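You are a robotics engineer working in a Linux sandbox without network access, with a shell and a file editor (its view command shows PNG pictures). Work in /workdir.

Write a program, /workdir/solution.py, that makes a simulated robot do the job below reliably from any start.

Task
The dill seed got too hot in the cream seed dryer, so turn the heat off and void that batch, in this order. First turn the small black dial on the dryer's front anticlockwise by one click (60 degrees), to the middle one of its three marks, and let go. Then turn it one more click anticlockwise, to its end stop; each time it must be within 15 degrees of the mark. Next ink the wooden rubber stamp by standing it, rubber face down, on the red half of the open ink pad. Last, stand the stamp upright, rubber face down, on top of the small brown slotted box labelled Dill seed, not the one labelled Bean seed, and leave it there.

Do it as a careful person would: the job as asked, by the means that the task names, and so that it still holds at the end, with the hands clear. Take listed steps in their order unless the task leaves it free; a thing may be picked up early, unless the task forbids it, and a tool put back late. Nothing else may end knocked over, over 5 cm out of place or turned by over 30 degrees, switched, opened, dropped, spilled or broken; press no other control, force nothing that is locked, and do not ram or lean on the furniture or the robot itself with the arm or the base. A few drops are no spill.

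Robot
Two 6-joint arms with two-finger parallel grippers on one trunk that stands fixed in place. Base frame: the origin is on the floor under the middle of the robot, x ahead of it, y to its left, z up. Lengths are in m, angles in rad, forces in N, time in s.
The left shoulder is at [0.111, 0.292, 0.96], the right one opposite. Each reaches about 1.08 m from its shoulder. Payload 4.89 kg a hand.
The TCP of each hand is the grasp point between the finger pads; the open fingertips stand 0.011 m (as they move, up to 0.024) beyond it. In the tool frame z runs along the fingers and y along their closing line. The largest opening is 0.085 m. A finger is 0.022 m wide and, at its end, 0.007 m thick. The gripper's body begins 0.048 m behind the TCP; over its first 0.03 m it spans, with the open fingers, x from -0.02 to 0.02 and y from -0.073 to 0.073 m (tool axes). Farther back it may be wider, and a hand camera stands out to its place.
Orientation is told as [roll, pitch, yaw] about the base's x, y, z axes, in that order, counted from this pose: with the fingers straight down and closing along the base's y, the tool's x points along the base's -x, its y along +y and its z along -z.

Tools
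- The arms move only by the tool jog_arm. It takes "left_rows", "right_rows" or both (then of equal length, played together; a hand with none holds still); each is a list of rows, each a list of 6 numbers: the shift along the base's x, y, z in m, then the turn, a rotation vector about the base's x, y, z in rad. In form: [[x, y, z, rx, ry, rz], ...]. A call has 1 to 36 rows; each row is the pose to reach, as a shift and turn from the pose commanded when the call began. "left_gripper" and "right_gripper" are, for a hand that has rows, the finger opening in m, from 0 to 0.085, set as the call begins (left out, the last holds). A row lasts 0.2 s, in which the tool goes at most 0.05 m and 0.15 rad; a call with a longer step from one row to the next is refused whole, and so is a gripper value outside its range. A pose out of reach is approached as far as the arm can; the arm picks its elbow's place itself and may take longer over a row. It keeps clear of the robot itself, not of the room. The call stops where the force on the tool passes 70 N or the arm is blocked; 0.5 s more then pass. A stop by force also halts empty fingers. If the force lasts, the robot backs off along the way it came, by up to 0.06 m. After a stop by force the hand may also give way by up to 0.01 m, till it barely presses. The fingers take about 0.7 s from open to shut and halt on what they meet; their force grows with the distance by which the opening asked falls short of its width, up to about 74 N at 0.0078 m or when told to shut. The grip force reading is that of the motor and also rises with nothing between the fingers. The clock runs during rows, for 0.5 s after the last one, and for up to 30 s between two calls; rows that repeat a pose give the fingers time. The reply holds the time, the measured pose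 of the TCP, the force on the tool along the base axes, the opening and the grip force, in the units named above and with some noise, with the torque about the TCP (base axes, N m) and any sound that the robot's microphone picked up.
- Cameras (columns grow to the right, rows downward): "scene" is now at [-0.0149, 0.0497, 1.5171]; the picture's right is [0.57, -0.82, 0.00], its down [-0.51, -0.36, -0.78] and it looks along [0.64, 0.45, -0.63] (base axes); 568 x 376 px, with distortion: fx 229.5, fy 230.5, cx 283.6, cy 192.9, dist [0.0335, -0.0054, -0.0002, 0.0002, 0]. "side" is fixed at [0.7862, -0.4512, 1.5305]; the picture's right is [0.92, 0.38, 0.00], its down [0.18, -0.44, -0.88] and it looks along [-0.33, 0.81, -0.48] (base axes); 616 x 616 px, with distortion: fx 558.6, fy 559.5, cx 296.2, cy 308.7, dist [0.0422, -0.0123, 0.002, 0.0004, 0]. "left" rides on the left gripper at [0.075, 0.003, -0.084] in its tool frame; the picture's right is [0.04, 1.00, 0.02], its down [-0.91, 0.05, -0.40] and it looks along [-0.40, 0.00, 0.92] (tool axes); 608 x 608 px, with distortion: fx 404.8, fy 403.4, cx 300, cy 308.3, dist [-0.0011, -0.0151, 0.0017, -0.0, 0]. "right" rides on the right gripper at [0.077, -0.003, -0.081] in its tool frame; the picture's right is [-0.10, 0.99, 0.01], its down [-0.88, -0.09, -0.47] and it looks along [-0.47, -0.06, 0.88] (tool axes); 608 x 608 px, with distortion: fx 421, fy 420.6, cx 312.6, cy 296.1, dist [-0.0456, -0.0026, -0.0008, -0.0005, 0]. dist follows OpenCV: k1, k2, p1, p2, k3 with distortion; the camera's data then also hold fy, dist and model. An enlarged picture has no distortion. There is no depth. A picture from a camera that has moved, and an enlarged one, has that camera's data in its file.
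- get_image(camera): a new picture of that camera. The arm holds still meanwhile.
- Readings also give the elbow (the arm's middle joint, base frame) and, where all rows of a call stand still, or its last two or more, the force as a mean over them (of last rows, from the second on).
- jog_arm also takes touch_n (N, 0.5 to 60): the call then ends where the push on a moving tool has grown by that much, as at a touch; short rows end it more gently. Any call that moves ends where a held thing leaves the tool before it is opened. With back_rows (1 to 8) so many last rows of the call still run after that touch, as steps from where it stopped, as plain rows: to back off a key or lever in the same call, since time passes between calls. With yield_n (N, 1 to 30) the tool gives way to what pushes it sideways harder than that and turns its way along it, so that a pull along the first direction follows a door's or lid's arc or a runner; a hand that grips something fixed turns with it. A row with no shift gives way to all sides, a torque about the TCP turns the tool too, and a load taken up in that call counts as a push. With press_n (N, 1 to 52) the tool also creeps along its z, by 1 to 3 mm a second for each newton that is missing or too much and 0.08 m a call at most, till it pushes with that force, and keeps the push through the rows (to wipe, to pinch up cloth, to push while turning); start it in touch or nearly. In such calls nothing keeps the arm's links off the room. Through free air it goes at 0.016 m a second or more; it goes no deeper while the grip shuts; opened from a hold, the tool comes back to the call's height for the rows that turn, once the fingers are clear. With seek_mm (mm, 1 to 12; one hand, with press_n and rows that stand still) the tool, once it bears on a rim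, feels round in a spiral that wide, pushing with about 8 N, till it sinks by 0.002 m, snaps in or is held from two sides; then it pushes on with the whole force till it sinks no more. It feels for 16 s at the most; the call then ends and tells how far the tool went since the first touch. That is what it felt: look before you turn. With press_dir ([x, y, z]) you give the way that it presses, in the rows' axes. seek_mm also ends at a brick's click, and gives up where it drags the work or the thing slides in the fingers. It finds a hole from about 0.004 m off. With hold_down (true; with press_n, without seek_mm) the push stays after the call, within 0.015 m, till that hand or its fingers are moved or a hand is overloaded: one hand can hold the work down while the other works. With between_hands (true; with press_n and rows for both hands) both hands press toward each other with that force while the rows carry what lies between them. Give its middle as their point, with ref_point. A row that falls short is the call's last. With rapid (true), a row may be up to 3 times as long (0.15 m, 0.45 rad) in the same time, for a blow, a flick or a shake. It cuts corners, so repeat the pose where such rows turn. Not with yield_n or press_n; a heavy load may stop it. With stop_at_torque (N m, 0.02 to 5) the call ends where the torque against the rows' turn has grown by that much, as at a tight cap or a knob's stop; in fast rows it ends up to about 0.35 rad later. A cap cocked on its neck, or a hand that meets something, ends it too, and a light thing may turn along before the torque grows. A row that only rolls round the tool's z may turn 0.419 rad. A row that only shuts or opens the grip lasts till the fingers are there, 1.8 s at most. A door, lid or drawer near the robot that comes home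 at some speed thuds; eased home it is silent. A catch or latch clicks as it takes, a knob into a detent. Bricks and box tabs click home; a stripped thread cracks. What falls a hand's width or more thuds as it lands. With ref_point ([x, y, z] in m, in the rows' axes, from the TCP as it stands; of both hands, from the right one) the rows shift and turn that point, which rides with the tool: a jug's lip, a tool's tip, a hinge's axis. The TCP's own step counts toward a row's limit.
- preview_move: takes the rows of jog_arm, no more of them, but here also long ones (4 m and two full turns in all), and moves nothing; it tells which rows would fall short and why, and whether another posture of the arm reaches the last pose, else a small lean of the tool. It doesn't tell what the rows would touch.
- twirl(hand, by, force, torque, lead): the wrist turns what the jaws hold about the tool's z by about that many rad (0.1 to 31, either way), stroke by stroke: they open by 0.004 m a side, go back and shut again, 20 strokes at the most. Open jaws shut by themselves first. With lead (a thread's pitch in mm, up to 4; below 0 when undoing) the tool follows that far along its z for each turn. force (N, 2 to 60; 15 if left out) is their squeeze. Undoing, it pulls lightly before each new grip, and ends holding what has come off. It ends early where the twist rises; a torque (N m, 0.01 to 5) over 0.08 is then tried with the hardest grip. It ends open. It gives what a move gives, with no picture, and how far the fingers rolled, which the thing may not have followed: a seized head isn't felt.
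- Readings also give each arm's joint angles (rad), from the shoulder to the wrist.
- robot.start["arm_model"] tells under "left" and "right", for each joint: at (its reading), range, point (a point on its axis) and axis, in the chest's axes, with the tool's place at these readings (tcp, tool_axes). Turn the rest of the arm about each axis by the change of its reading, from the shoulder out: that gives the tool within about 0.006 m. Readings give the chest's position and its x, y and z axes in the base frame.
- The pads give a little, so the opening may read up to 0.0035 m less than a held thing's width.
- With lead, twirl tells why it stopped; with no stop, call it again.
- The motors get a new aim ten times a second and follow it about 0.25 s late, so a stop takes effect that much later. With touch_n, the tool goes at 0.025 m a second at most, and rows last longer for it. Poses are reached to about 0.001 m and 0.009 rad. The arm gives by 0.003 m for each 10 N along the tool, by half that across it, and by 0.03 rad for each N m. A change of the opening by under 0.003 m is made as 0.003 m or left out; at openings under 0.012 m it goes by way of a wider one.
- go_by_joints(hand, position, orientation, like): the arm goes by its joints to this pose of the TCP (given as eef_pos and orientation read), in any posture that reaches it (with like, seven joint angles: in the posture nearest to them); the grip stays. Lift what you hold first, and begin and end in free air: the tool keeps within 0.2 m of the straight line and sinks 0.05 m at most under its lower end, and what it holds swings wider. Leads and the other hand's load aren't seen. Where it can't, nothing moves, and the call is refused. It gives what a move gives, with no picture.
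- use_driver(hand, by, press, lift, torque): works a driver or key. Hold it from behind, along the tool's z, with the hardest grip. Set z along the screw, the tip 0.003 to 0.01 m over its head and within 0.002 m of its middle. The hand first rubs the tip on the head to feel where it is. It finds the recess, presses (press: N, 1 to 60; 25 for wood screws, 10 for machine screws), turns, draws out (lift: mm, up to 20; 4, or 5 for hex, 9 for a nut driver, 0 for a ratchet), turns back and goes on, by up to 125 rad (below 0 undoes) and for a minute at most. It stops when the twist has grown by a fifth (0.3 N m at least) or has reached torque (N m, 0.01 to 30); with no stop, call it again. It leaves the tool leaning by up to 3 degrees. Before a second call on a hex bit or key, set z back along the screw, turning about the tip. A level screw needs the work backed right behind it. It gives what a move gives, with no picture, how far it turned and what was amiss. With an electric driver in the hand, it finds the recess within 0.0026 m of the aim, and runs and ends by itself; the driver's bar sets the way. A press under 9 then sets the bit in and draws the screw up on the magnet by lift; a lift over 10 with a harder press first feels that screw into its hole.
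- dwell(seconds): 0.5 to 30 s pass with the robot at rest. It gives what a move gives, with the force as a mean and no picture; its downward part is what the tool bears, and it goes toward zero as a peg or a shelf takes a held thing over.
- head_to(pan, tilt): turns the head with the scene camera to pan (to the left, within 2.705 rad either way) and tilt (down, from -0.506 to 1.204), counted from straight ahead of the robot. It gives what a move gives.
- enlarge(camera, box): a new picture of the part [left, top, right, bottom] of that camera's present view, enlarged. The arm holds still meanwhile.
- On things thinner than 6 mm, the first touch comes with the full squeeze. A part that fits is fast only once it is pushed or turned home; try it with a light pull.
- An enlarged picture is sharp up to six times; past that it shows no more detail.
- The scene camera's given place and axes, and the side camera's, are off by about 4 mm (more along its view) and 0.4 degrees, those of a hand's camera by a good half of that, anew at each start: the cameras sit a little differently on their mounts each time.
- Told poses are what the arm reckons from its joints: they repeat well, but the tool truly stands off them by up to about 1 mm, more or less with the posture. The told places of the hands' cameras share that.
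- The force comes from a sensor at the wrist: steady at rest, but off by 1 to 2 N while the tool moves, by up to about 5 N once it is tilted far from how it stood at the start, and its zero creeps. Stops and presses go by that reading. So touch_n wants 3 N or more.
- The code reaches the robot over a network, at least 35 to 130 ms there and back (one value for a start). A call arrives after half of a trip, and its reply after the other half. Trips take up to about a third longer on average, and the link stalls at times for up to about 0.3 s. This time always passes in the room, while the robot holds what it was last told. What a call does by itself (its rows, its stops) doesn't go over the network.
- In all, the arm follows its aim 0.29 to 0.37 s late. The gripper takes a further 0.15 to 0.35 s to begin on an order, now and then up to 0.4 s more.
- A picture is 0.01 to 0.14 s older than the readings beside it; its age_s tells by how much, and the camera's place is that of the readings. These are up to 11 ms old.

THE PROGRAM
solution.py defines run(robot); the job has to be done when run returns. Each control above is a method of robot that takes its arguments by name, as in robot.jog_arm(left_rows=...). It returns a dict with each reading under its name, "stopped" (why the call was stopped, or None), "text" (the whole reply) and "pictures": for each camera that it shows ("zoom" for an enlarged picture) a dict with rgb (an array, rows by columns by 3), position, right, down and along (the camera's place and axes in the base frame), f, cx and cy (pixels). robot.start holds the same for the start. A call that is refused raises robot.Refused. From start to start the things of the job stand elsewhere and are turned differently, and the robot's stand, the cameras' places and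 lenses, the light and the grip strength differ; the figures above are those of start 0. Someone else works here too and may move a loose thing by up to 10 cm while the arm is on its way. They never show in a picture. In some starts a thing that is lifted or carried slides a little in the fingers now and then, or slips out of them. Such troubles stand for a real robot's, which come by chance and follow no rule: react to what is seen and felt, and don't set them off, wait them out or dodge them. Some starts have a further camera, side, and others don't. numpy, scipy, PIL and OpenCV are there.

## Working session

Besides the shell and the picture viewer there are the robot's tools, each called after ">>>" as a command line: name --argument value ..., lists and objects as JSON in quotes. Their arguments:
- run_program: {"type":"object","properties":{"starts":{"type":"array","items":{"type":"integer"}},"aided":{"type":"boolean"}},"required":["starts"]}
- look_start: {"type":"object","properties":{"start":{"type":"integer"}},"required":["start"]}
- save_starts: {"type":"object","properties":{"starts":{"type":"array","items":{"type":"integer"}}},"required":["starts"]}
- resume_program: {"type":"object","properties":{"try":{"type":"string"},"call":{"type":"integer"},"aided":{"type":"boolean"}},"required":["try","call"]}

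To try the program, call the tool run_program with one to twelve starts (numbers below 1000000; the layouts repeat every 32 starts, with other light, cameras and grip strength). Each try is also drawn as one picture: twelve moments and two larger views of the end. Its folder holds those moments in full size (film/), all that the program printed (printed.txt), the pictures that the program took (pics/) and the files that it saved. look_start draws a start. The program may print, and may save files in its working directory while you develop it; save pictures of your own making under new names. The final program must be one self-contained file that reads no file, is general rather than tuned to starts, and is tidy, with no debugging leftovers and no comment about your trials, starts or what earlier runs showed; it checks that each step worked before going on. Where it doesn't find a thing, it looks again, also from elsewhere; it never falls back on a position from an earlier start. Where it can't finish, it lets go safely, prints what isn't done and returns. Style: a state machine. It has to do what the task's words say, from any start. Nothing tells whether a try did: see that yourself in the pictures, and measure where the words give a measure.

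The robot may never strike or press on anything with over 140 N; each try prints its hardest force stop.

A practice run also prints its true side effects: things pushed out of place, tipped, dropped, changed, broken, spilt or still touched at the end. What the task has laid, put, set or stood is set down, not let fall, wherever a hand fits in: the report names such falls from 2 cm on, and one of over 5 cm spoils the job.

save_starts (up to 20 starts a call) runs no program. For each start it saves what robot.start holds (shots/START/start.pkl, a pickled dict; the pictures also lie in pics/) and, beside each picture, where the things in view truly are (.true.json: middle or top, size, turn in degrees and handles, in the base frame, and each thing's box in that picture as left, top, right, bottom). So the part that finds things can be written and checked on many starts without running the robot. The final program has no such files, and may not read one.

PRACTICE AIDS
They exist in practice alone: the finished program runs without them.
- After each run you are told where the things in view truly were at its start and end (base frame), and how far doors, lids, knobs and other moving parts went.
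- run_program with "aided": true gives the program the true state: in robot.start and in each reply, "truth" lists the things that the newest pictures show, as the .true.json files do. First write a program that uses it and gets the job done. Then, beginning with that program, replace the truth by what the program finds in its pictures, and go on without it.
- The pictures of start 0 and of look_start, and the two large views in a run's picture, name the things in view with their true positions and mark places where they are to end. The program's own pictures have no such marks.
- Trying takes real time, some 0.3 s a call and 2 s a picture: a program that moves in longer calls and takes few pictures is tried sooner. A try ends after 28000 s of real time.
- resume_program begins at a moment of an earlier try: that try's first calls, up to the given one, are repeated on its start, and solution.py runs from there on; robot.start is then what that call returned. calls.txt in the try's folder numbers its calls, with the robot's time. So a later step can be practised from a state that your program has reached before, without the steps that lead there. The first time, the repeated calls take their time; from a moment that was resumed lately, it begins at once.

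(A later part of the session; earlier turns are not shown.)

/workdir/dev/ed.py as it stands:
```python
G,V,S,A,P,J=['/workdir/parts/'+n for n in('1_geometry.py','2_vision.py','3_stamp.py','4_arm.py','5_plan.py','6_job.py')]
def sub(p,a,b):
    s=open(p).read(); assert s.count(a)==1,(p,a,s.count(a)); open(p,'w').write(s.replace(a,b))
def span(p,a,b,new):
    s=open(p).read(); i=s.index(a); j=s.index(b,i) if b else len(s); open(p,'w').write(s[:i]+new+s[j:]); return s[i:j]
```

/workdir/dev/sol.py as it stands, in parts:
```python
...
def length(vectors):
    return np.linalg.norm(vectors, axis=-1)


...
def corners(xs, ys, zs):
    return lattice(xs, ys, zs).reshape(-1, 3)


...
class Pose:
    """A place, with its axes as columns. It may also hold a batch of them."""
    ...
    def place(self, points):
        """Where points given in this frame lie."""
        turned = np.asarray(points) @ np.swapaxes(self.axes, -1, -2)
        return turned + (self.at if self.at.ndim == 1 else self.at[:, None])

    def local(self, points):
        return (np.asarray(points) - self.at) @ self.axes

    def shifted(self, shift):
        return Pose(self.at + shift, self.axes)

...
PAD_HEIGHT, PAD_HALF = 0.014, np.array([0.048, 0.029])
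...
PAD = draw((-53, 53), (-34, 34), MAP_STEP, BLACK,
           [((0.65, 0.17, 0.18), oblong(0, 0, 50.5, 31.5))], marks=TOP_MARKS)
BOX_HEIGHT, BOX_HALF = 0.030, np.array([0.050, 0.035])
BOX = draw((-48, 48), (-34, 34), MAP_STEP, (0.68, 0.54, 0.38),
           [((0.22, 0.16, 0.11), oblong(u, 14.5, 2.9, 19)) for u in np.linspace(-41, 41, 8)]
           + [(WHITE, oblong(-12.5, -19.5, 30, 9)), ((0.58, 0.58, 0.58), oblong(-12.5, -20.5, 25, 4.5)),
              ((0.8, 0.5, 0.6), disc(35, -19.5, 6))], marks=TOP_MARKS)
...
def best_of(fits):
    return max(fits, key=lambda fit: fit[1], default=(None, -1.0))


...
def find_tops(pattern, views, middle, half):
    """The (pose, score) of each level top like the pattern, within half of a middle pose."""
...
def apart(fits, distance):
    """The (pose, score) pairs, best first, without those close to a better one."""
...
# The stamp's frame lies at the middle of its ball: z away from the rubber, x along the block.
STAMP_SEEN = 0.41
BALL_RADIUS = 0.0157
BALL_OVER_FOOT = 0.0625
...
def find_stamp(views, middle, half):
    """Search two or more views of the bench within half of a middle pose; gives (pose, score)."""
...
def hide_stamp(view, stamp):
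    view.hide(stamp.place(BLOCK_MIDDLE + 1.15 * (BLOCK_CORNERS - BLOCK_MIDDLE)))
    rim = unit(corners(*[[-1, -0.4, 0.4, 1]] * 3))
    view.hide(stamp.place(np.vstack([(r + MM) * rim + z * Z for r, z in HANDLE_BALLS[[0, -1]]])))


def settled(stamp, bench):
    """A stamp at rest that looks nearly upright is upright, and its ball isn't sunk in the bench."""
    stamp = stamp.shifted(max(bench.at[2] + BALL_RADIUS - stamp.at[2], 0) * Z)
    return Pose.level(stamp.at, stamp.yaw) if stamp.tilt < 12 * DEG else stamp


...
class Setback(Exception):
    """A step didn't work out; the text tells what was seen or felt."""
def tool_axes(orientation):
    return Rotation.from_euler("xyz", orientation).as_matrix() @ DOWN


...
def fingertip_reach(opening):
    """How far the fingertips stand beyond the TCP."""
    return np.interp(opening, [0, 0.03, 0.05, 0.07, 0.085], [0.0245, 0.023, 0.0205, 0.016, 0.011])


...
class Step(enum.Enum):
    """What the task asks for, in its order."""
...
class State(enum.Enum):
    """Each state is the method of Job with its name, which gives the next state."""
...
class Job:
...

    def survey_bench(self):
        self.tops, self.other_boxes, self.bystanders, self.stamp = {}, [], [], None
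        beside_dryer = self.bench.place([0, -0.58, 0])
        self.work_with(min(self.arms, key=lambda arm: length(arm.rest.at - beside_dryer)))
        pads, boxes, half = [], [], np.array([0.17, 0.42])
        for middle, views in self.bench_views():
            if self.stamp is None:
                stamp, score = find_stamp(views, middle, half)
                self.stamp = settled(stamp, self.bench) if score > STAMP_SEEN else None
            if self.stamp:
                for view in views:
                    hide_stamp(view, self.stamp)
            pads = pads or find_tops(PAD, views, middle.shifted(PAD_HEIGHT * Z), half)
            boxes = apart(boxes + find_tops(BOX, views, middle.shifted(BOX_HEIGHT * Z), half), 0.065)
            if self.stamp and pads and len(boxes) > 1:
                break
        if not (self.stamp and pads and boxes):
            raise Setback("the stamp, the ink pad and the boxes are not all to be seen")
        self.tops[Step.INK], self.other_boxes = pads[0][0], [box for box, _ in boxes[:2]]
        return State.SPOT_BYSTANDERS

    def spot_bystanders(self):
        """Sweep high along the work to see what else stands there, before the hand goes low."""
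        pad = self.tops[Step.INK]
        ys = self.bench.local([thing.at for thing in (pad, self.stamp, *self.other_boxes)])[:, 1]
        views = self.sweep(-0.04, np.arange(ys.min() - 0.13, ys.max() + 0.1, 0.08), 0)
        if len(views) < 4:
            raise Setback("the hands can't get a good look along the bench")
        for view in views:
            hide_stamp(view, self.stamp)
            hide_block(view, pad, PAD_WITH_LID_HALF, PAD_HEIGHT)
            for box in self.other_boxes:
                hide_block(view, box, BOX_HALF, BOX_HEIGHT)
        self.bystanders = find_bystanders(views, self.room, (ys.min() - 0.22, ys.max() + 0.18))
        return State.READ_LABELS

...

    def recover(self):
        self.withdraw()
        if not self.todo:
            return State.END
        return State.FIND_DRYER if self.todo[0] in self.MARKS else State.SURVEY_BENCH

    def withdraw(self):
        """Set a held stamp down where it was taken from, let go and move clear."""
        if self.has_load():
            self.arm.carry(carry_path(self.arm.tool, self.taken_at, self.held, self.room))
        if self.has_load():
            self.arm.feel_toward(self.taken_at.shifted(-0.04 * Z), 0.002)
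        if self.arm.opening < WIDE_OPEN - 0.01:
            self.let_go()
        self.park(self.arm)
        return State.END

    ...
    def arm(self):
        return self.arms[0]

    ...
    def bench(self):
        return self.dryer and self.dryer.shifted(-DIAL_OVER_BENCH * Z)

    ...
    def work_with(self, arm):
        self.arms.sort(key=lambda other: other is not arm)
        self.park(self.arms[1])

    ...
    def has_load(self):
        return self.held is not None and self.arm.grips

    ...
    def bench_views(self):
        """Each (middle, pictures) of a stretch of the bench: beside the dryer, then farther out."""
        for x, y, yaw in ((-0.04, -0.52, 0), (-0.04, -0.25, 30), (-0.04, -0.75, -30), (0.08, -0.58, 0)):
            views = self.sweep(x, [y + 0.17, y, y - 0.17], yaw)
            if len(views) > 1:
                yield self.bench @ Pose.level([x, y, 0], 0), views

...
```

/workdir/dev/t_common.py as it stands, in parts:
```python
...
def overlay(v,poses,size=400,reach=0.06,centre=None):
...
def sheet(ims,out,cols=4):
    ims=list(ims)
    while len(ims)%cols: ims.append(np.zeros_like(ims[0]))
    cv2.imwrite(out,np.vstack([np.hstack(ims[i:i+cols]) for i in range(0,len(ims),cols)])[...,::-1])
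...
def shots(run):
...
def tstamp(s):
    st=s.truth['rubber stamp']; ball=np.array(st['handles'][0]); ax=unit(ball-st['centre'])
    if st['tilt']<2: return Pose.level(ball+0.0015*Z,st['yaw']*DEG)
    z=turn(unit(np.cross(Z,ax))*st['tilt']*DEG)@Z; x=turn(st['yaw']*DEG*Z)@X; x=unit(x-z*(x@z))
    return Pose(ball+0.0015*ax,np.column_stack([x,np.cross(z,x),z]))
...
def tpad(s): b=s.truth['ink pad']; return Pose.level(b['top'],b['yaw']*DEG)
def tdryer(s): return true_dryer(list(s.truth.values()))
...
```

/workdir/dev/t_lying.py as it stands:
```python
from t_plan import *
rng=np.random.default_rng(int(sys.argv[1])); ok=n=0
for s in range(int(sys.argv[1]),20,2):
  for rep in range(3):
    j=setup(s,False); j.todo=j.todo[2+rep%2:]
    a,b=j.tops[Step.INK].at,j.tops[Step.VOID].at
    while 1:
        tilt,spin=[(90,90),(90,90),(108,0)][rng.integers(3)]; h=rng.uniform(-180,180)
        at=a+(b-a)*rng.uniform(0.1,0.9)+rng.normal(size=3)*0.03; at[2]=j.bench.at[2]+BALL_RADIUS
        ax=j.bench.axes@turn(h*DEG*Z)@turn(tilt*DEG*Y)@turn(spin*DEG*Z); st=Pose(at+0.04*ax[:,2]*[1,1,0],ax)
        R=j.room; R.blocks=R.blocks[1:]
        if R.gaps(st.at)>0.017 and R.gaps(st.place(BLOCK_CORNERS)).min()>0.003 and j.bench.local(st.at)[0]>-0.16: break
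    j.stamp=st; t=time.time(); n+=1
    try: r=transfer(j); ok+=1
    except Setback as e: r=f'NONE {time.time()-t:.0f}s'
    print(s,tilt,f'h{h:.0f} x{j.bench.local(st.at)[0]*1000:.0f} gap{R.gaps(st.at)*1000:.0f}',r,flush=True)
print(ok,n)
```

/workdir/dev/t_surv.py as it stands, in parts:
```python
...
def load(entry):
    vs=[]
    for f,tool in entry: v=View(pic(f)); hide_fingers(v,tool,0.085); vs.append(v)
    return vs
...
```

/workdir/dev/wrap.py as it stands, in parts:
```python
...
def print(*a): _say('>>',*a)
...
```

```bash
cd /workdir && for s in 70 74; do echo == $s; sed -n '/TIP/,$p' runs/022_start$s/trace.txt | cut -c1-170 | head -70; done; cat dev/t_plan.py
```

```text
== 70
>> TIP dir -89
   stop: stopped in row 6 (right hand): the force on the tool changed by as much as was asked; the 
CARRY_STAMP #73 right t 161.4 op 0.0288 0.0 F [ 1.1 -0.4 -0.2]
>> Setback in CARRY_STAMP: the stamp has slipped out of the fingers
RECOVER #74 right t 165.1 op 0.0288 0.1 F [1.  0.  0.3]
WITHDRAW #74 right t 165.1 op 0.0288 0.1 F [1.  0.  0.3]
SURVEY_BENCH #78 right t 173.5 op 0.0851 0.1 F [ 0.5 -0.5 -0.3]
    find_stamp #84 (0.66, 'err [0.5, 1.1, 1.5] tilt 90/89 dyaw 0') 17.1s
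    find_tops #84 ('pad', [(0.9, [-2, 0, -1])]) 10.1s
    find_tops #84 ('box', [(0.96, [77, 119, -1]), (0.95, [-2, 0, -1])]) 12.6s
SPOT_BYSTANDERS #84 right t 180.6 op 0.0851 0.1 F [0.8 0.2 0.7]
    find_bystanders #102 (9, [[-30, -1002, 0, 26, -960, 125], [-60, -1002, 0, 26, -958, 240]]) 2.3s
READ_LABELS #102 right t 226.3 op 0.0851 0.1 F [0.4 0.2 0.1]
    read_label #105 Bean 0.0s
    read_label #108 Dill 0.0s
CHECK_STAMP #108 right t 232.6 op 0.0851 0.1 F [1.7 0.  0.2]
    find_stamp #114 (0.68, 'err [1.8, 0.6, -2.4] tilt 91/89 dyaw 0') 5.8s
PICK_STAMP #114 right t 241.0 op 0.0851 0.0 F [ 0.8  0.3 -1.2]
    plan_pick #114 ('right', [16.0, -26.0, 31.0]) 0.3s
    stamp_in_place #116 (True, 0.56, 'err [1.8, 0.9, 0.5] tilt 93/89 dyaw 1')
   stop: stopped in row 14 (right hand): the force on the tool changed by as much as was asked; the
>> Setback in PICK_STAMP: the fingers met something on the way round the ball
RECOVER #117 right t 256.3 op 0.0525 0.1 F [ 0.3  0.5 -2.1]
WITHDRAW #117 right t 256.3 op 0.0525 0.1 F [ 0.3  0.5 -2.1]
SURVEY_BENCH #121 right t 264.9 op 0.0851 0.0 F [ 0.5 -0.7  0.2]
    find_stamp #127 (0.67, 'err [0.7, 1.0, 1.6] tilt 90/89 dyaw 1') 17.1s
    find_tops #127 ('pad', [(0.91, [-2, -1, -1])]) 9.8s
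    find_tops #127 ('box', [(0.96, [77, 119, -1]), (0.95, [-1, 0, -1])]) 11.9s
SPOT_BYSTANDERS #127 right t 272.1 op 0.0851 0.0 F [ 0.5  0.  -0.2]
    find_bystanders #145 (9, [[-28, -1001, 0, 26, -961, 125], [-62, -1001, 0, 26, -957, 240]]) 2.3s
READ_LABELS #145 right t 318.1 op 0.0851 0.0 F [ 0.5 -0.5  0.2]
    read_label #148 Bean 0.0s
    read_label #151 Dill 0.0s
CHECK_STAMP #151 right t 324.3 op 0.0851 0.1 F [ 0.8 -0.7  0.2]
    find_stamp #157 (0.67, 'err [2.0, 0.3, -2.3] tilt 90/89 dyaw 1') 5.7s
PICK_STAMP #157 right t 333.1 op 0.0851 0.1 F [ 1.1  0.8 -0.3]
    plan_pick #157 ('right', [24.0, -39.0, 32.0]) 0.3s
    stamp_in_place #159 (True, 0.65, 'err [2.2, 1.0, 0.6] tilt 87/89 dyaw 0')
   stop: stopped in row 15 (right hand): the force on the tool changed by as much as was asked; the
    stamp_in_place #162 (True, 0.65, 'err [2.3, 2.2, 0.2] tilt 91/89 dyaw 0')
CARRY_STAMP #163 right t 352.1 op 0.0317 12.5 F [-0.1  0.7 -1.6]
CHECK_LOAD #164 right t 360.1 op 0.0307 20.0 F [ 2.6 -1.2  0.5]
    slide_in #165 ('steady', 'err [-1.6, -1.4, -1.4] tilt 0/1 dyaw -1') 2.9s
FIND_TARGET #165 right t 360.1 op 0.0307 20.0 F [ 2.6 -1.2  0.5]
STAND_STAMP #165 right t 360.1 op 0.0307 20.0 F [ 2.6 -1.2  0.5]
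   stop: stopped in row 25 (right hand): the force on the tool changed by as much as was asked; the
    find_tops #168 ('pad', []) 1.3s
    spot_target #168 (False, 0.42, [9, -15, -1])
CHECK_STAMP #170 right t 375.7 op 0.0528 0.1 F [ 1.7 -1.6  0.8]
    find_stamp #176 (0.67, 'err [-0.2, 1.3, -0.8] tilt 1/0 dyaw 0') 10.2s
    find_tops #176 ('pad', [(0.85, [-2, 0, -1])]) 4.4s
    spot_target #176 (True, 0.81, [-1, 0, -1])
>> Done: ink the stamp on the pad.
PICK_STAMP #176 right t 385.8 op 0.0851 0.0 F [ 0.6  0.4 -0.6]
    plan_pick #176 ('right', [0.0, -0.0, -28.0]) 0.5s
    stamp_in_place #178 (True, 0.65, 'err [-0.0, 1.1, -1.9] tilt 1/0 dyaw 1')
    stamp_in_place #180 (True, 0.71, 'err [0.0, 0.8, -1.6] tilt 0/0 dyaw 1')
   stop: stopped in row 3 (right hand): the held thing left the tool; the commanded pose is now the
CARRY_STAMP #181 right t 412.2 op 0.0307 17.5 F [ 0.7 -0.5  0.8]
   stop: stopped in row 7 (right hand): the held thing left the tool; the commanded pose is now the
>> Setback in CARRY_STAMP: the stamp has slipped out of the fingers
RECOVER #182 right t 414.2 op 0.0288 0.0 F [ 0.8 -1.1 -0.4]
WITHDRAW #182 right t 414.2 op 0.0288 0.0 F [ 0.8 -1.1 -0.4]
SURVEY_BENCH #186 right t 422.8 op 0.0851 0.0 F [ 0.6 -1.1  0.3]
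    find_stamp #192 (0.43, 'err [357.2, 392.5, 19.7] tilt 32/107 dyaw -65') 17.4s
    find_tops #192 ('pad', []) 9.7s
    find_tops #192 ('box', [(0.95, [-1, 0, -1]), (0.89, [77, 119, -1])]) 11.9s
    find_tops #198 ('pad', []) 10.0s
    find_tops #198 ('box', [(0.94, [-1, -1, -1]), (0.9, [77, 119, -1])]) 11.6s
    find_tops #204 ('pad', []) 9.6s
== 74
>> TIP dir 156
   stop: stopped in row 7 (right hand): the force on the tool changed by as much as was asked; the 
CARRY_STAMP #72 right t 172.4 op 0.0288 0.2 F [-0.1  0.2 -0.4]
>> Setback in CARRY_STAMP: the stamp has slipped out of the fingers
RECOVER #73 right t 177.7 op 0.0288 0.0 F [0.1 0.9 0.1]
WITHDRAW #73 right t 177.7 op 0.0288 0.0 F [0.1 0.9 0.1]
SURVEY_BENCH #77 right t 187.1 op 0.0848 0.1 F [0.3 0.4 0.1]
    find_stamp #83 (0.63, 'err [1.1, -0.3, -4.3] tilt 94/89 dyaw -1') 17.0s
    find_tops #83 ('pad', [(0.94, [-1, -1, -1])]) 10.5s
    find_tops #83 ('box', [(0.96, [1, -2, -1]), (0.95, [3, 144, -1])]) 12.2s
SPOT_BYSTANDERS #83 right t 196.3 op 0.0848 0.1 F [-0.8  0.4 -0.5]
    find_bystanders #99 (8, []) 1.9s
READ_LABELS #99 right t 240.3 op 0.0848 0.0 F [-0.7  0.2 -0.2]
    read_label #102 Dill 0.0s
    read_label #105 Bean 0.0s
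CHECK_STAMP #105 right t 247.5 op 0.0848 0.0 F [-0.2  0.2 -0.3]
    find_stamp #111 (0.69, 'err [2.0, -0.4, -4.7] tilt 93/89 dyaw -1') 10.6s
PICK_STAMP #111 right t 256.6 op 0.0848 0.0 F [-0.5  1.  -0.1]
>> Setback in PICK_STAMP: there is no free way to take the stamp and stand it
RECOVER #111 right t 256.6 op 0.0848 0.0 F [-0.5  1.  -0.1]
WITHDRAW #111 right t 256.6 op 0.0848 0.0 F [-0.5  1.  -0.1]
SURVEY_BENCH #113 right t 275.0 op 0.0848 0.0 F [0.1 0.5 0. ]
    find_stamp #119 (0.63, 'err [1.5, -0.6, -2.8] tilt 92/89 dyaw -1') 17.2s
    find_tops #119 ('pad', [(0.94, [-1, -1, -1])]) 10.2s
    find_tops #119 ('box', [(0.96, [0, -2, -1]), (0.95, [3, 144, -1])]) 12.2s
SPOT_BYSTANDERS #119 right t 284.3 op 0.0848 0.0 F [-0.8  0.7 -0.3]
    find_bystanders #135 (8, []) 1.8s
READ_LABELS #135 right t 328.2 op 0.0848 0.1 F [-0.7  0.5 -0.2]
    read_label #138 Dill 0.0s
    read_label #141 Bean 0.0s
CHECK_STAMP #141 right t 335.6 op 0.0848 0.1 F [-0.3  0.1 -0.3]
    find_stamp #147 (0.69, 'err [1.7, -0.1, -4.7] tilt 93/89 dyaw -1') 10.0s
PICK_STAMP #147 right t 344.4 op 0.0848 0.0 F [-0.1  1.  -0.2]
>> Setback in PICK_STAMP: there is no free way to take the stamp and stand it
RECOVER #147 right t 344.4 op 0.0848 0.0 F [-0.1  1.  -0.2]
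WITHDRAW #147 right t 344.4 op 0.0848 0.0 F [-0.1  1.  -0.2]
SURVEY_BENCH #149 right t 362.2 op 0.0848 0.0 F [0.2 0.9 0.2]
    find_stamp #155 (0.64, 'err [1.4, -0.7, -3.1] tilt 92/89 dyaw -1') 17.5s
    find_tops #155 ('pad', [(0.94, [-1, -1, -1])]) 10.5s
    find_tops #155 ('box', [(0.96, [1, -2, -1]), (0.96, [3, 144, -1])]) 12.4s
SPOT_BYSTANDERS #155 right t 371.5 op 0.0848 0.1 F [-0.4  0.6 -0.4]
    find_bystanders #171 (8, []) 1.8s
READ_LABELS #171 right t 415.9 op 0.0848 0.0 F [-0.8  0.4 -0.2]
    read_label #174 Dill 0.0s
    read_label #177 Bean 0.0s
CHECK_STAMP #177 right t 423.2 op 0.0848 0.1 F [ 0.1  0.1 -0.2]
    find_stamp #183 (0.69, 'err [1.8, -0.3, -4.4] tilt 93/89 dyaw -1') 9.9s
PICK_STAMP #183 right t 432.1 op 0.0848 0.1 F [ 0.1  1.3 -0.4]
>> Setback in PICK_STAMP: there is no free way to take the stamp and stand it
RECOVER #183 right t 432.1 op 0.0848 0.1 F [ 0.1  1.3 -0.4]
WITHDRAW #183 right t 432.1 op 0.0848 0.1 F [ 0.1  1.3 -0.4]
SURVEY_BENCH #185 right t 449.6 op 0.0848 0.0 F [0.3 0.  0.3]
    find_stamp #191 (0.64, 'err [1.7, -1.0, -4.2] tilt 92/89 dyaw -1') 16.8s
    find_tops #191 ('pad', [(0.94, [-1, -1, -1])]) 10.0s
    find_tops #191 ('box', [(0.96, [0, -2, -1]), (0.95, [3, 144, -1])]) 11.6s
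SPOT_BYSTANDERS #191 right t 458.9 op 0.0848 0.1 F [-0.4  0.8 -0.2]
    find_bystanders #207 (8, []) 1.7s
READ_LABELS #207 right t 503.2 op 0.0848 0.1 F [-0.3 -0.3 -0.5]
    read_label #210 Dill 0.0s
    read_label #213 Bean 0.0s
CHECK_STAMP #213 right t 510.2 op 0.0848 0.0 F [-0.1 -0.4 -0.3]
    find_stamp #219 (0.69, 'err [1.8, -0.4, -4.4] tilt 93/89 dyaw -1') 9.9s
PICK_STAMP #219 right t 519.1 op 0.0848 0.0 F [ 0.1  0.7 -0.4]
>> Setback in PICK_STAMP: there is no free way to take the stamp and stand it
WITHDRAW #219 right t 519.1 op 0.0848 0.0 F [ 0.1  0.7 -0.4]
>> Not done: ink the stamp on the pad; stand the stamp on the Dill seed box.
from t_common import *
def orientation_of(axes): return Rotation.from_matrix(axes @ DOWN).as_euler('xyz')
class Fake:
    class Refused(Exception): pass
    def __init__(s,st):
        s.start=st; s.r=dict(st); s.k={h:Linkage(st,h) for h in('left','right')}
    def jog_arm(s,**k):
        h='left' if 'left_rows' in k else 'right'; r=s.r=dict(s.r); L=s.k[h]
        t=Pose(np.array(r[h+'_eef_pos']),tool_axes(r[h+'_orientation'])); q=np.array(r[h+'_joint angles']); prev=np.zeros(6)
        for row in k[h+'_rows']:
            row=np.array(row); assert length(row[:3]-prev[:3])<=0.05 and length(turn_between(turn(prev[3:]),turn(row[3:])))<=0.15; prev=row
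            p=Pose(t.at+row[:3],turn(row[3:])@t.axes); a=L.solve(q[L.used],p,False)
            if a is None: print('   !unreachable',h,p.at*1000,q); break
            q[L.used]=a; r[h+'_eef_pos']=p.at; r[h+'_orientation']=orientation_of(p.axes)
        r[h+'_joint angles']=q
        if h+'_gripper' in k: r[h+'_opening']=k[h+'_gripper']
        return r
def things(s):
    out=[]
    for c in['side','scene','left','right']: out+=json.load(open(f'/workdir/shots/{s}/pics/000_{c}.true.json'))['things']
    return out
def setup(s,verbose=True):
    st=pickle.load(open(f'/workdir/shots/{s}/start.pkl','rb')); tr=things(s)
    j=Job(Fake(st)); j.dryer=true_dryer(tr)
    j.go_to_dial(); looks=j.dial_looks(); msg=[s,round(j.dryer.yaw/DEG),j.arm.side,round(j.slant/DEG)]
    j.arm.move(*looks); j.arm.move(*[j.at_dial(a*DEG) for a in range(60,-61,-10)],j.at_dial(-60*DEG,0.04)); j.park(j.arm)
    for a in j.arms: a.look=lambda a=a: a.side[0]
    j.work_with(min(j.arms, key=lambda arm: length(arm.rest.at - j.bench.place([0, -0.58, 0]))))
    msg+=[''.join(v) for m,v in itertools.islice(j.bench_views(),4 if verbose else 1)]
    if verbose: j.park(j.arm); j.work_with(min(j.arms, key=lambda arm: length(arm.rest.at - j.bench.place([0, -0.58, 0])))); next(j.bench_views())
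    p=T(tr,'pad')[0]; j.tops[Step.INK]=Pose.level(p['top'],p['yaw']*DEG)
    b=[b for b in T(tr,'drying box') if abs(j.bench.local(b['centre'])[1]+0.325)>0.01][0]; j.tops[Step.VOID]=Pose.level(np.array(b['centre'])+0.015*Z,b['yaw']*DEG)
    j.other_boxes=[j.bench@Pose.level([-0.086,-0.325,0.03],-90*DEG)]
    p=T(tr,'stamp')[0]; j.stamp=Pose.level(np.array(p['handles'][0])+0.0015*Z,p['yaw']*DEG)
    if verbose: print(*msg,nviews(j,j.other_boxes[0].at,0.2),nviews(j,j.tops[Step.VOID].at,0.2),end=' | ')
    return j
def nviews(j,p,d): return len(list(itertools.islice(j.views_of(p,d),3)))
def transfer(j):
    j.arm.look=lambda: 0
    for a in j.arms: a.look=lambda: 0
    n=nviews(j,j.stamp.at*[1,1,0]+(j.bench.at[2]+0.05)*Z,0.15); t=time.time()
    plan=plan_pick(j.arms,j.stamp,j.target,j.room)
    if plan is None: return f'{n} NONE {time.time()-t:.1f}s'
    arm,grip=plan; j.work_with(arm); arm.move(*approach_path(grip),grip,opening=0.031)
    held=grip.inverse()@j.stamp; path,end=plan_carry(arm,held,j.target,j.room)
    arm.move(*path,end,end.backed(APPROACH)); j.stamp=end@held
    o=lambda p:np.round(lean_and_twist(j.bench.axes.T@p.axes)/DEG).astype(int).tolist()
    return f'{n} {arm.side[0]} {o(grip)}>{o(end)} bow{np.ptp([j.bench.local(q.at)[0] for q in path]-np.linspace(*[j.bench.local(q.at)[0] for q in(path[0],path[-1])],len(path)))*1000:.0f} {time.time()-t:.1f}s'
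if __name__=='__main__':
  for s in map(int,sys.argv[1:]) if sys.argv[1:] else range(32):
    try:
        j=setup(s); j.todo=j.todo[2:]
        for _ in range(2): print(transfer(j),end=' | '); j.todo.pop(0)
        print(nviews(j,j.stamp.at*[1,1,0]+(j.bench.at[2]+0.05)*Z,0.15)); j.park(j.arm)
    except Setback as e: print('SETBACK',e)
```

```bash
cd /workdir/dev && nproc && python3 - <<'E'
from ed import *
span(J,'    def survey_bench(self):','    def spot_bystanders','''    def survey_bench(self):
        self.tops, self.other_boxes, self.bystanders = {}, [], []
        beside_dryer = self.bench.place([0, -0.58, 0])
        self.work_with(min(self.arms, key=lambda arm: length(arm.rest.at - beside_dryer)))
        stamp, score, pads, boxes, half = None, -1.0, [], [], np.array([0.17, 0.42])
        for middle, views in self.bench_views():
            if score < STAMP_SURE:
                stamp, score = best_of([(stamp, score), find_stamp(views, middle, half)])
            if score > STAMP_SEEN:
                for view in views:
                    hide_stamp(view, stamp)
            pads = pads or find_tops(PAD, views, middle.shifted(PAD_HEIGHT * Z), half)
            boxes = apart(boxes + find_tops(BOX, views, middle.shifted(BOX_HEIGHT * Z), half), 0.065)
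            if score > STAMP_SURE and pads and len(boxes) > 1:
                break
        if not (score > STAMP_SEEN and pads and boxes):
            raise Setback("the stamp, the ink pad and the boxes are not all to be seen")
        self.stamp = settled(stamp, self.bench)
        self.tops[Step.INK], self.other_boxes = pads[0][0], [box for box, _ in boxes[:2]]
        return State.SPOT_BYSTANDERS

''')
sub(S,'STAMP_SEEN = 0.41\n','STAMP_SEEN, STAMP_SURE = 0.41, 0.48\n')
span(J,'    def recover(self):','    def withdraw','''    def recover(self):
        slipped_out = self.held is not None and not self.has_load()
        self.withdraw()
        if not self.todo:
            return State.END
        if self.todo[0] in self.MARKS:
            return State.FIND_DRYER
        return State.CHECK_STAMP if slipped_out else State.SURVEY_BENCH

''')
E
export OMP_NUM_THREADS=1; (python3 t_lying.py 0 > /tmp/l0.txt 2>&1 &) ; sleep 3; python3 t_lying.py 1 > /tmp/l1.txt 2>&1; sleep 20; cat /tmp/l0.txt /tmp/l1.txt
```

```text
2
0 90 h38 x-70 gap30 3 l [-9, 12, 38]>[11, -74, 8] bow0 0.7s
0 90 h15 x-36 gap78 3 l [-4, 14, 15]>[45, -60, 36] bow0 0.5s
0 90 h53 x-58 gap44 3 l [-12, 9, 53]>[11, -74, 8] bow0 0.8s
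2 108 h67 x-72 gap42 NONE 0s
2 90 h9 x-32 gap53 3 r [-2, 15, 9]>[1, -75, 0] bow0 0.1s
2 108 h-51 x14 gap61 NONE 0s
4 108 h140 x11 gap64 NONE 1s
4 90 h103 x-32 gap64 3 r [-29, -7, 103]>[-25, -55, -24] bow0 0.2s
4 108 h159 x-134 gap85 NONE 1s
6 90 h-21 x46 gap29 NONE 0s
6 90 h93 x-43 gap72 3 r [-30, -1, -87]>[-15, 58, 15] bow0 0.1s
6 108 h168 x-52 gap35 NONE 0s
8 108 h123 x-96 gap46 3 r [-28, -18, 123]>[26, -70, 20] bow0 0.1s
8 90 h31 x-58 gap58 NONE 1s
8 108 h116 x-146 gap74 3 r [-30, -15, 116]>[26, -70, 20] bow0 0.1s
10 90 h-152 x-117 gap57 3 r [14, -26, 28]>[-40, -44, 138] bow0 0.3s
10 90 h4 x10 gap65 NONE 0s
10 108 h-120 x-112 gap43 3 r [29, -16, 60]>[32, -68, -155] bow0 0.5s
12 108 h9 x-80 gap80 NONE 0s
12 90 h-178 x-43 gap90 3 r [1, -30, 2]>[-42, -43, 136] bow0 0.4s
12 90 h-154 x-11 gap81 3 r [13, -27, 26]>[-40, -44, 138] bow0 0.1s
14 90 h133 x-104 gap32 NONE 0s
14 90 h-66 x27 gap32 NONE 0s
14 90 h-114 x-74 gap56 3 r [27, -12, -114]>[-4, -60, -4] bow0 0.1s
16 90 h73 x34 gap41 NONE 0s
16 90 h171 x-129 gap90 3 l [-5, -30, -9]>[26, 54, -26] bow0 0.2s
16 108 h131 x-103 gap27 NONE 0s
18 90 h30 x-60 gap48 3 r [-15, 26, 30]>[-7, -60, -7] bow0 0.3s
18 108 h12 x-123 gap45 NONE 0s
18 90 h131 x-46 gap48 3 r [-23, -20, 131]>[24, -55, 23] bow0 0.6s
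16 30
1 90 h118 x-104 gap52 3 r [-13, -7, 118]>[12, -74, 9] bow0 0.1s
1 90 h-35 x-76 gap48 3 r [17, 25, -35]>[-7, -60, -7] bow0 0.1s
1 90 h3 x-57 gap70 NONE 1s
3 90 h128 x-105 gap44 NONE 1s
3 90 h-177 x-157 gap111 3 l [1, -30, 3]>[34, -50, -146] bow0 0.4s
3 90 h142 x-101 gap109 3 r [-18, -24, 142]>[9, -59, 8] bow0 0.3s
5 90 h-66 x-26 gap88 3 r [41, 18, -66]>[-22, -39, -30] bow0 0.6s
5 90 h-86 x-93 gap19 3 r [15, 1, -86]>[-20, -72, -16] bow0 0.3s
5 90 h55 x-4 gap79 NONE 1s
7 108 h-107 x-51 gap30 NONE 0s
7 108 h68 x-47 gap19 NONE 0s
7 90 h38 x-12 gap27 NONE 0s
9 90 h22 x-42 gap65 3 r [-11, 28, 22]>[8, -59, 8] bow0 0.3s
9 90 h84 x-80 gap71 3 r [-30, 3, 84]>[18, -57, 17] bow0 0.3s
9 90 h167 x-141 gap94 3 r [-7, -29, -13]>[-41, 44, 43] bow0 0.4s
11 90 h-124 x-93 gap110 3 r [25, -17, -124]>[-27, -54, -27] bow0 0.1s
11 90 h158 x-133 gap77 3 l [-11, -28, -22]>[24, -55, -157] bow0 0.6s
11 90 h54 x-22 gap67 3 r [-24, 18, 54]>[-2, -60, -2] bow0 0.4s
13 108 h-147 x-83 gap44 NONE 1s
13 90 h22 x-9 gap36 NONE 0s
13 90 h54 x-41 gap50 3 r [-12, 9, -126]>[40, -64, -148] bow0 0.6s
15 90 h-84 x-47 gap45 3 r [30, 3, -84]>[-25, -54, -25] bow0 0.5s
15 108 h-2 x-73 gap72 3 r [1, 33, -2]>[-13, -74, -10] bow0 0.1s
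15 90 h100 x-65 gap81 3 r [-30, -5, 100]>[-25, -54, -25] bow0 0.2s
17 90 h-5 x-56 gap90 3 l [3, 30, -5]>[-10, -59, -9] bow0 0.1s
17 90 h-122 x-112 gap62 3 l [25, -16, -122]>[-27, -54, -26] bow0 0.3s
17 90 h63 x-72 gap94 3 l [-13, 7, -117]>[33, -68, -154] bow0 1.1s
19 108 h168 x-107 gap101 3 l [-7, -32, -12]>[-15, 74, 11] bow0 0.1s
19 90 h175 x-141 gap110 3 l [-2, -30, -5]>[22, 56, -22] bow0 0.3s
19 90 h76 x-150 gap88 3 l [-29, 7, 76]>[12, -59, 11] bow0 0.1s
22 30
```

```bash
cd /workdir/dev && export OMP_NUM_THREADS=1 && cat > t_70b.py <<'E'
from t_common import *
L=pickle.load(open('/workdir/runs/022_start70/log.pkl','rb'))
S=shots('022_start70')
for i in (117,160):
    n,k,r,st=L[i]; prev=[l[2] for l in L[:i] if 'right_eef_pos' in l[2]][-1]
    goal=np.array(prev['right_eef_pos'])+k['right_rows'][-1][:3]
    tool=Pose(np.array(r['right_eef_pos']),tool_axes(r['right_orientation']))
    s=S[i-1]; b=tstamp(s); d=tdryer(s); pad=tpad(s)
    print(i,'short',tool.local(goal)*1000,'ball in tool',tool.local(b.at)*1000,'ball h',(b.at[2]-d.at[2]+0.252)*1000)
    tips=tool.place(corners([-.011,.011],[-.033,-.026,.026,.033],fingertip_reach(0.052)))
    print(pad.local(tips)*1000+[0,0,14], pad.local(b.at)*1000)
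sheet([overlay(view(S[i]),[tstamp(S[i])],500,0.11) for i in (110,116,162,188,190,192)],'/workdir/pics/t.png',3)
E
python3 t_70b.py
```

```text
117 short [-0.1 -0.1  5.2] ball in tool [ 1.4  0.4 18.1] ball h 15.000000000000014
[[ -48.1   87.9   19.8]
 [ -55.1   87.5   19.7]
 [-107.    84.4   19.5]
 [-114.    84.    19.5]
 [ -47.    69.1    8.5]
 [ -54.    68.7    8.4]
 [-105.9   65.6    8.3]
 [-112.9   65.2    8.2]] [-80.8  74.3   1. ]
160 short [ 0.5 -0.8  1. ] ball in tool [ 1.7  0.1 13.5] ball h 15.000000000000014
[[ -45.4   89.8   19.6]
 [ -52.4   89.5   19.6]
 [-104.3   87.1   19.3]
 [-111.3   86.8   19.3]
 [ -44.6   74.4    3.9]
 [ -51.6   74.     3.9]
 [-103.5   71.7    3.7]
 [-110.5   71.3    3.6]] [-77.7  74.8   1. ]
```

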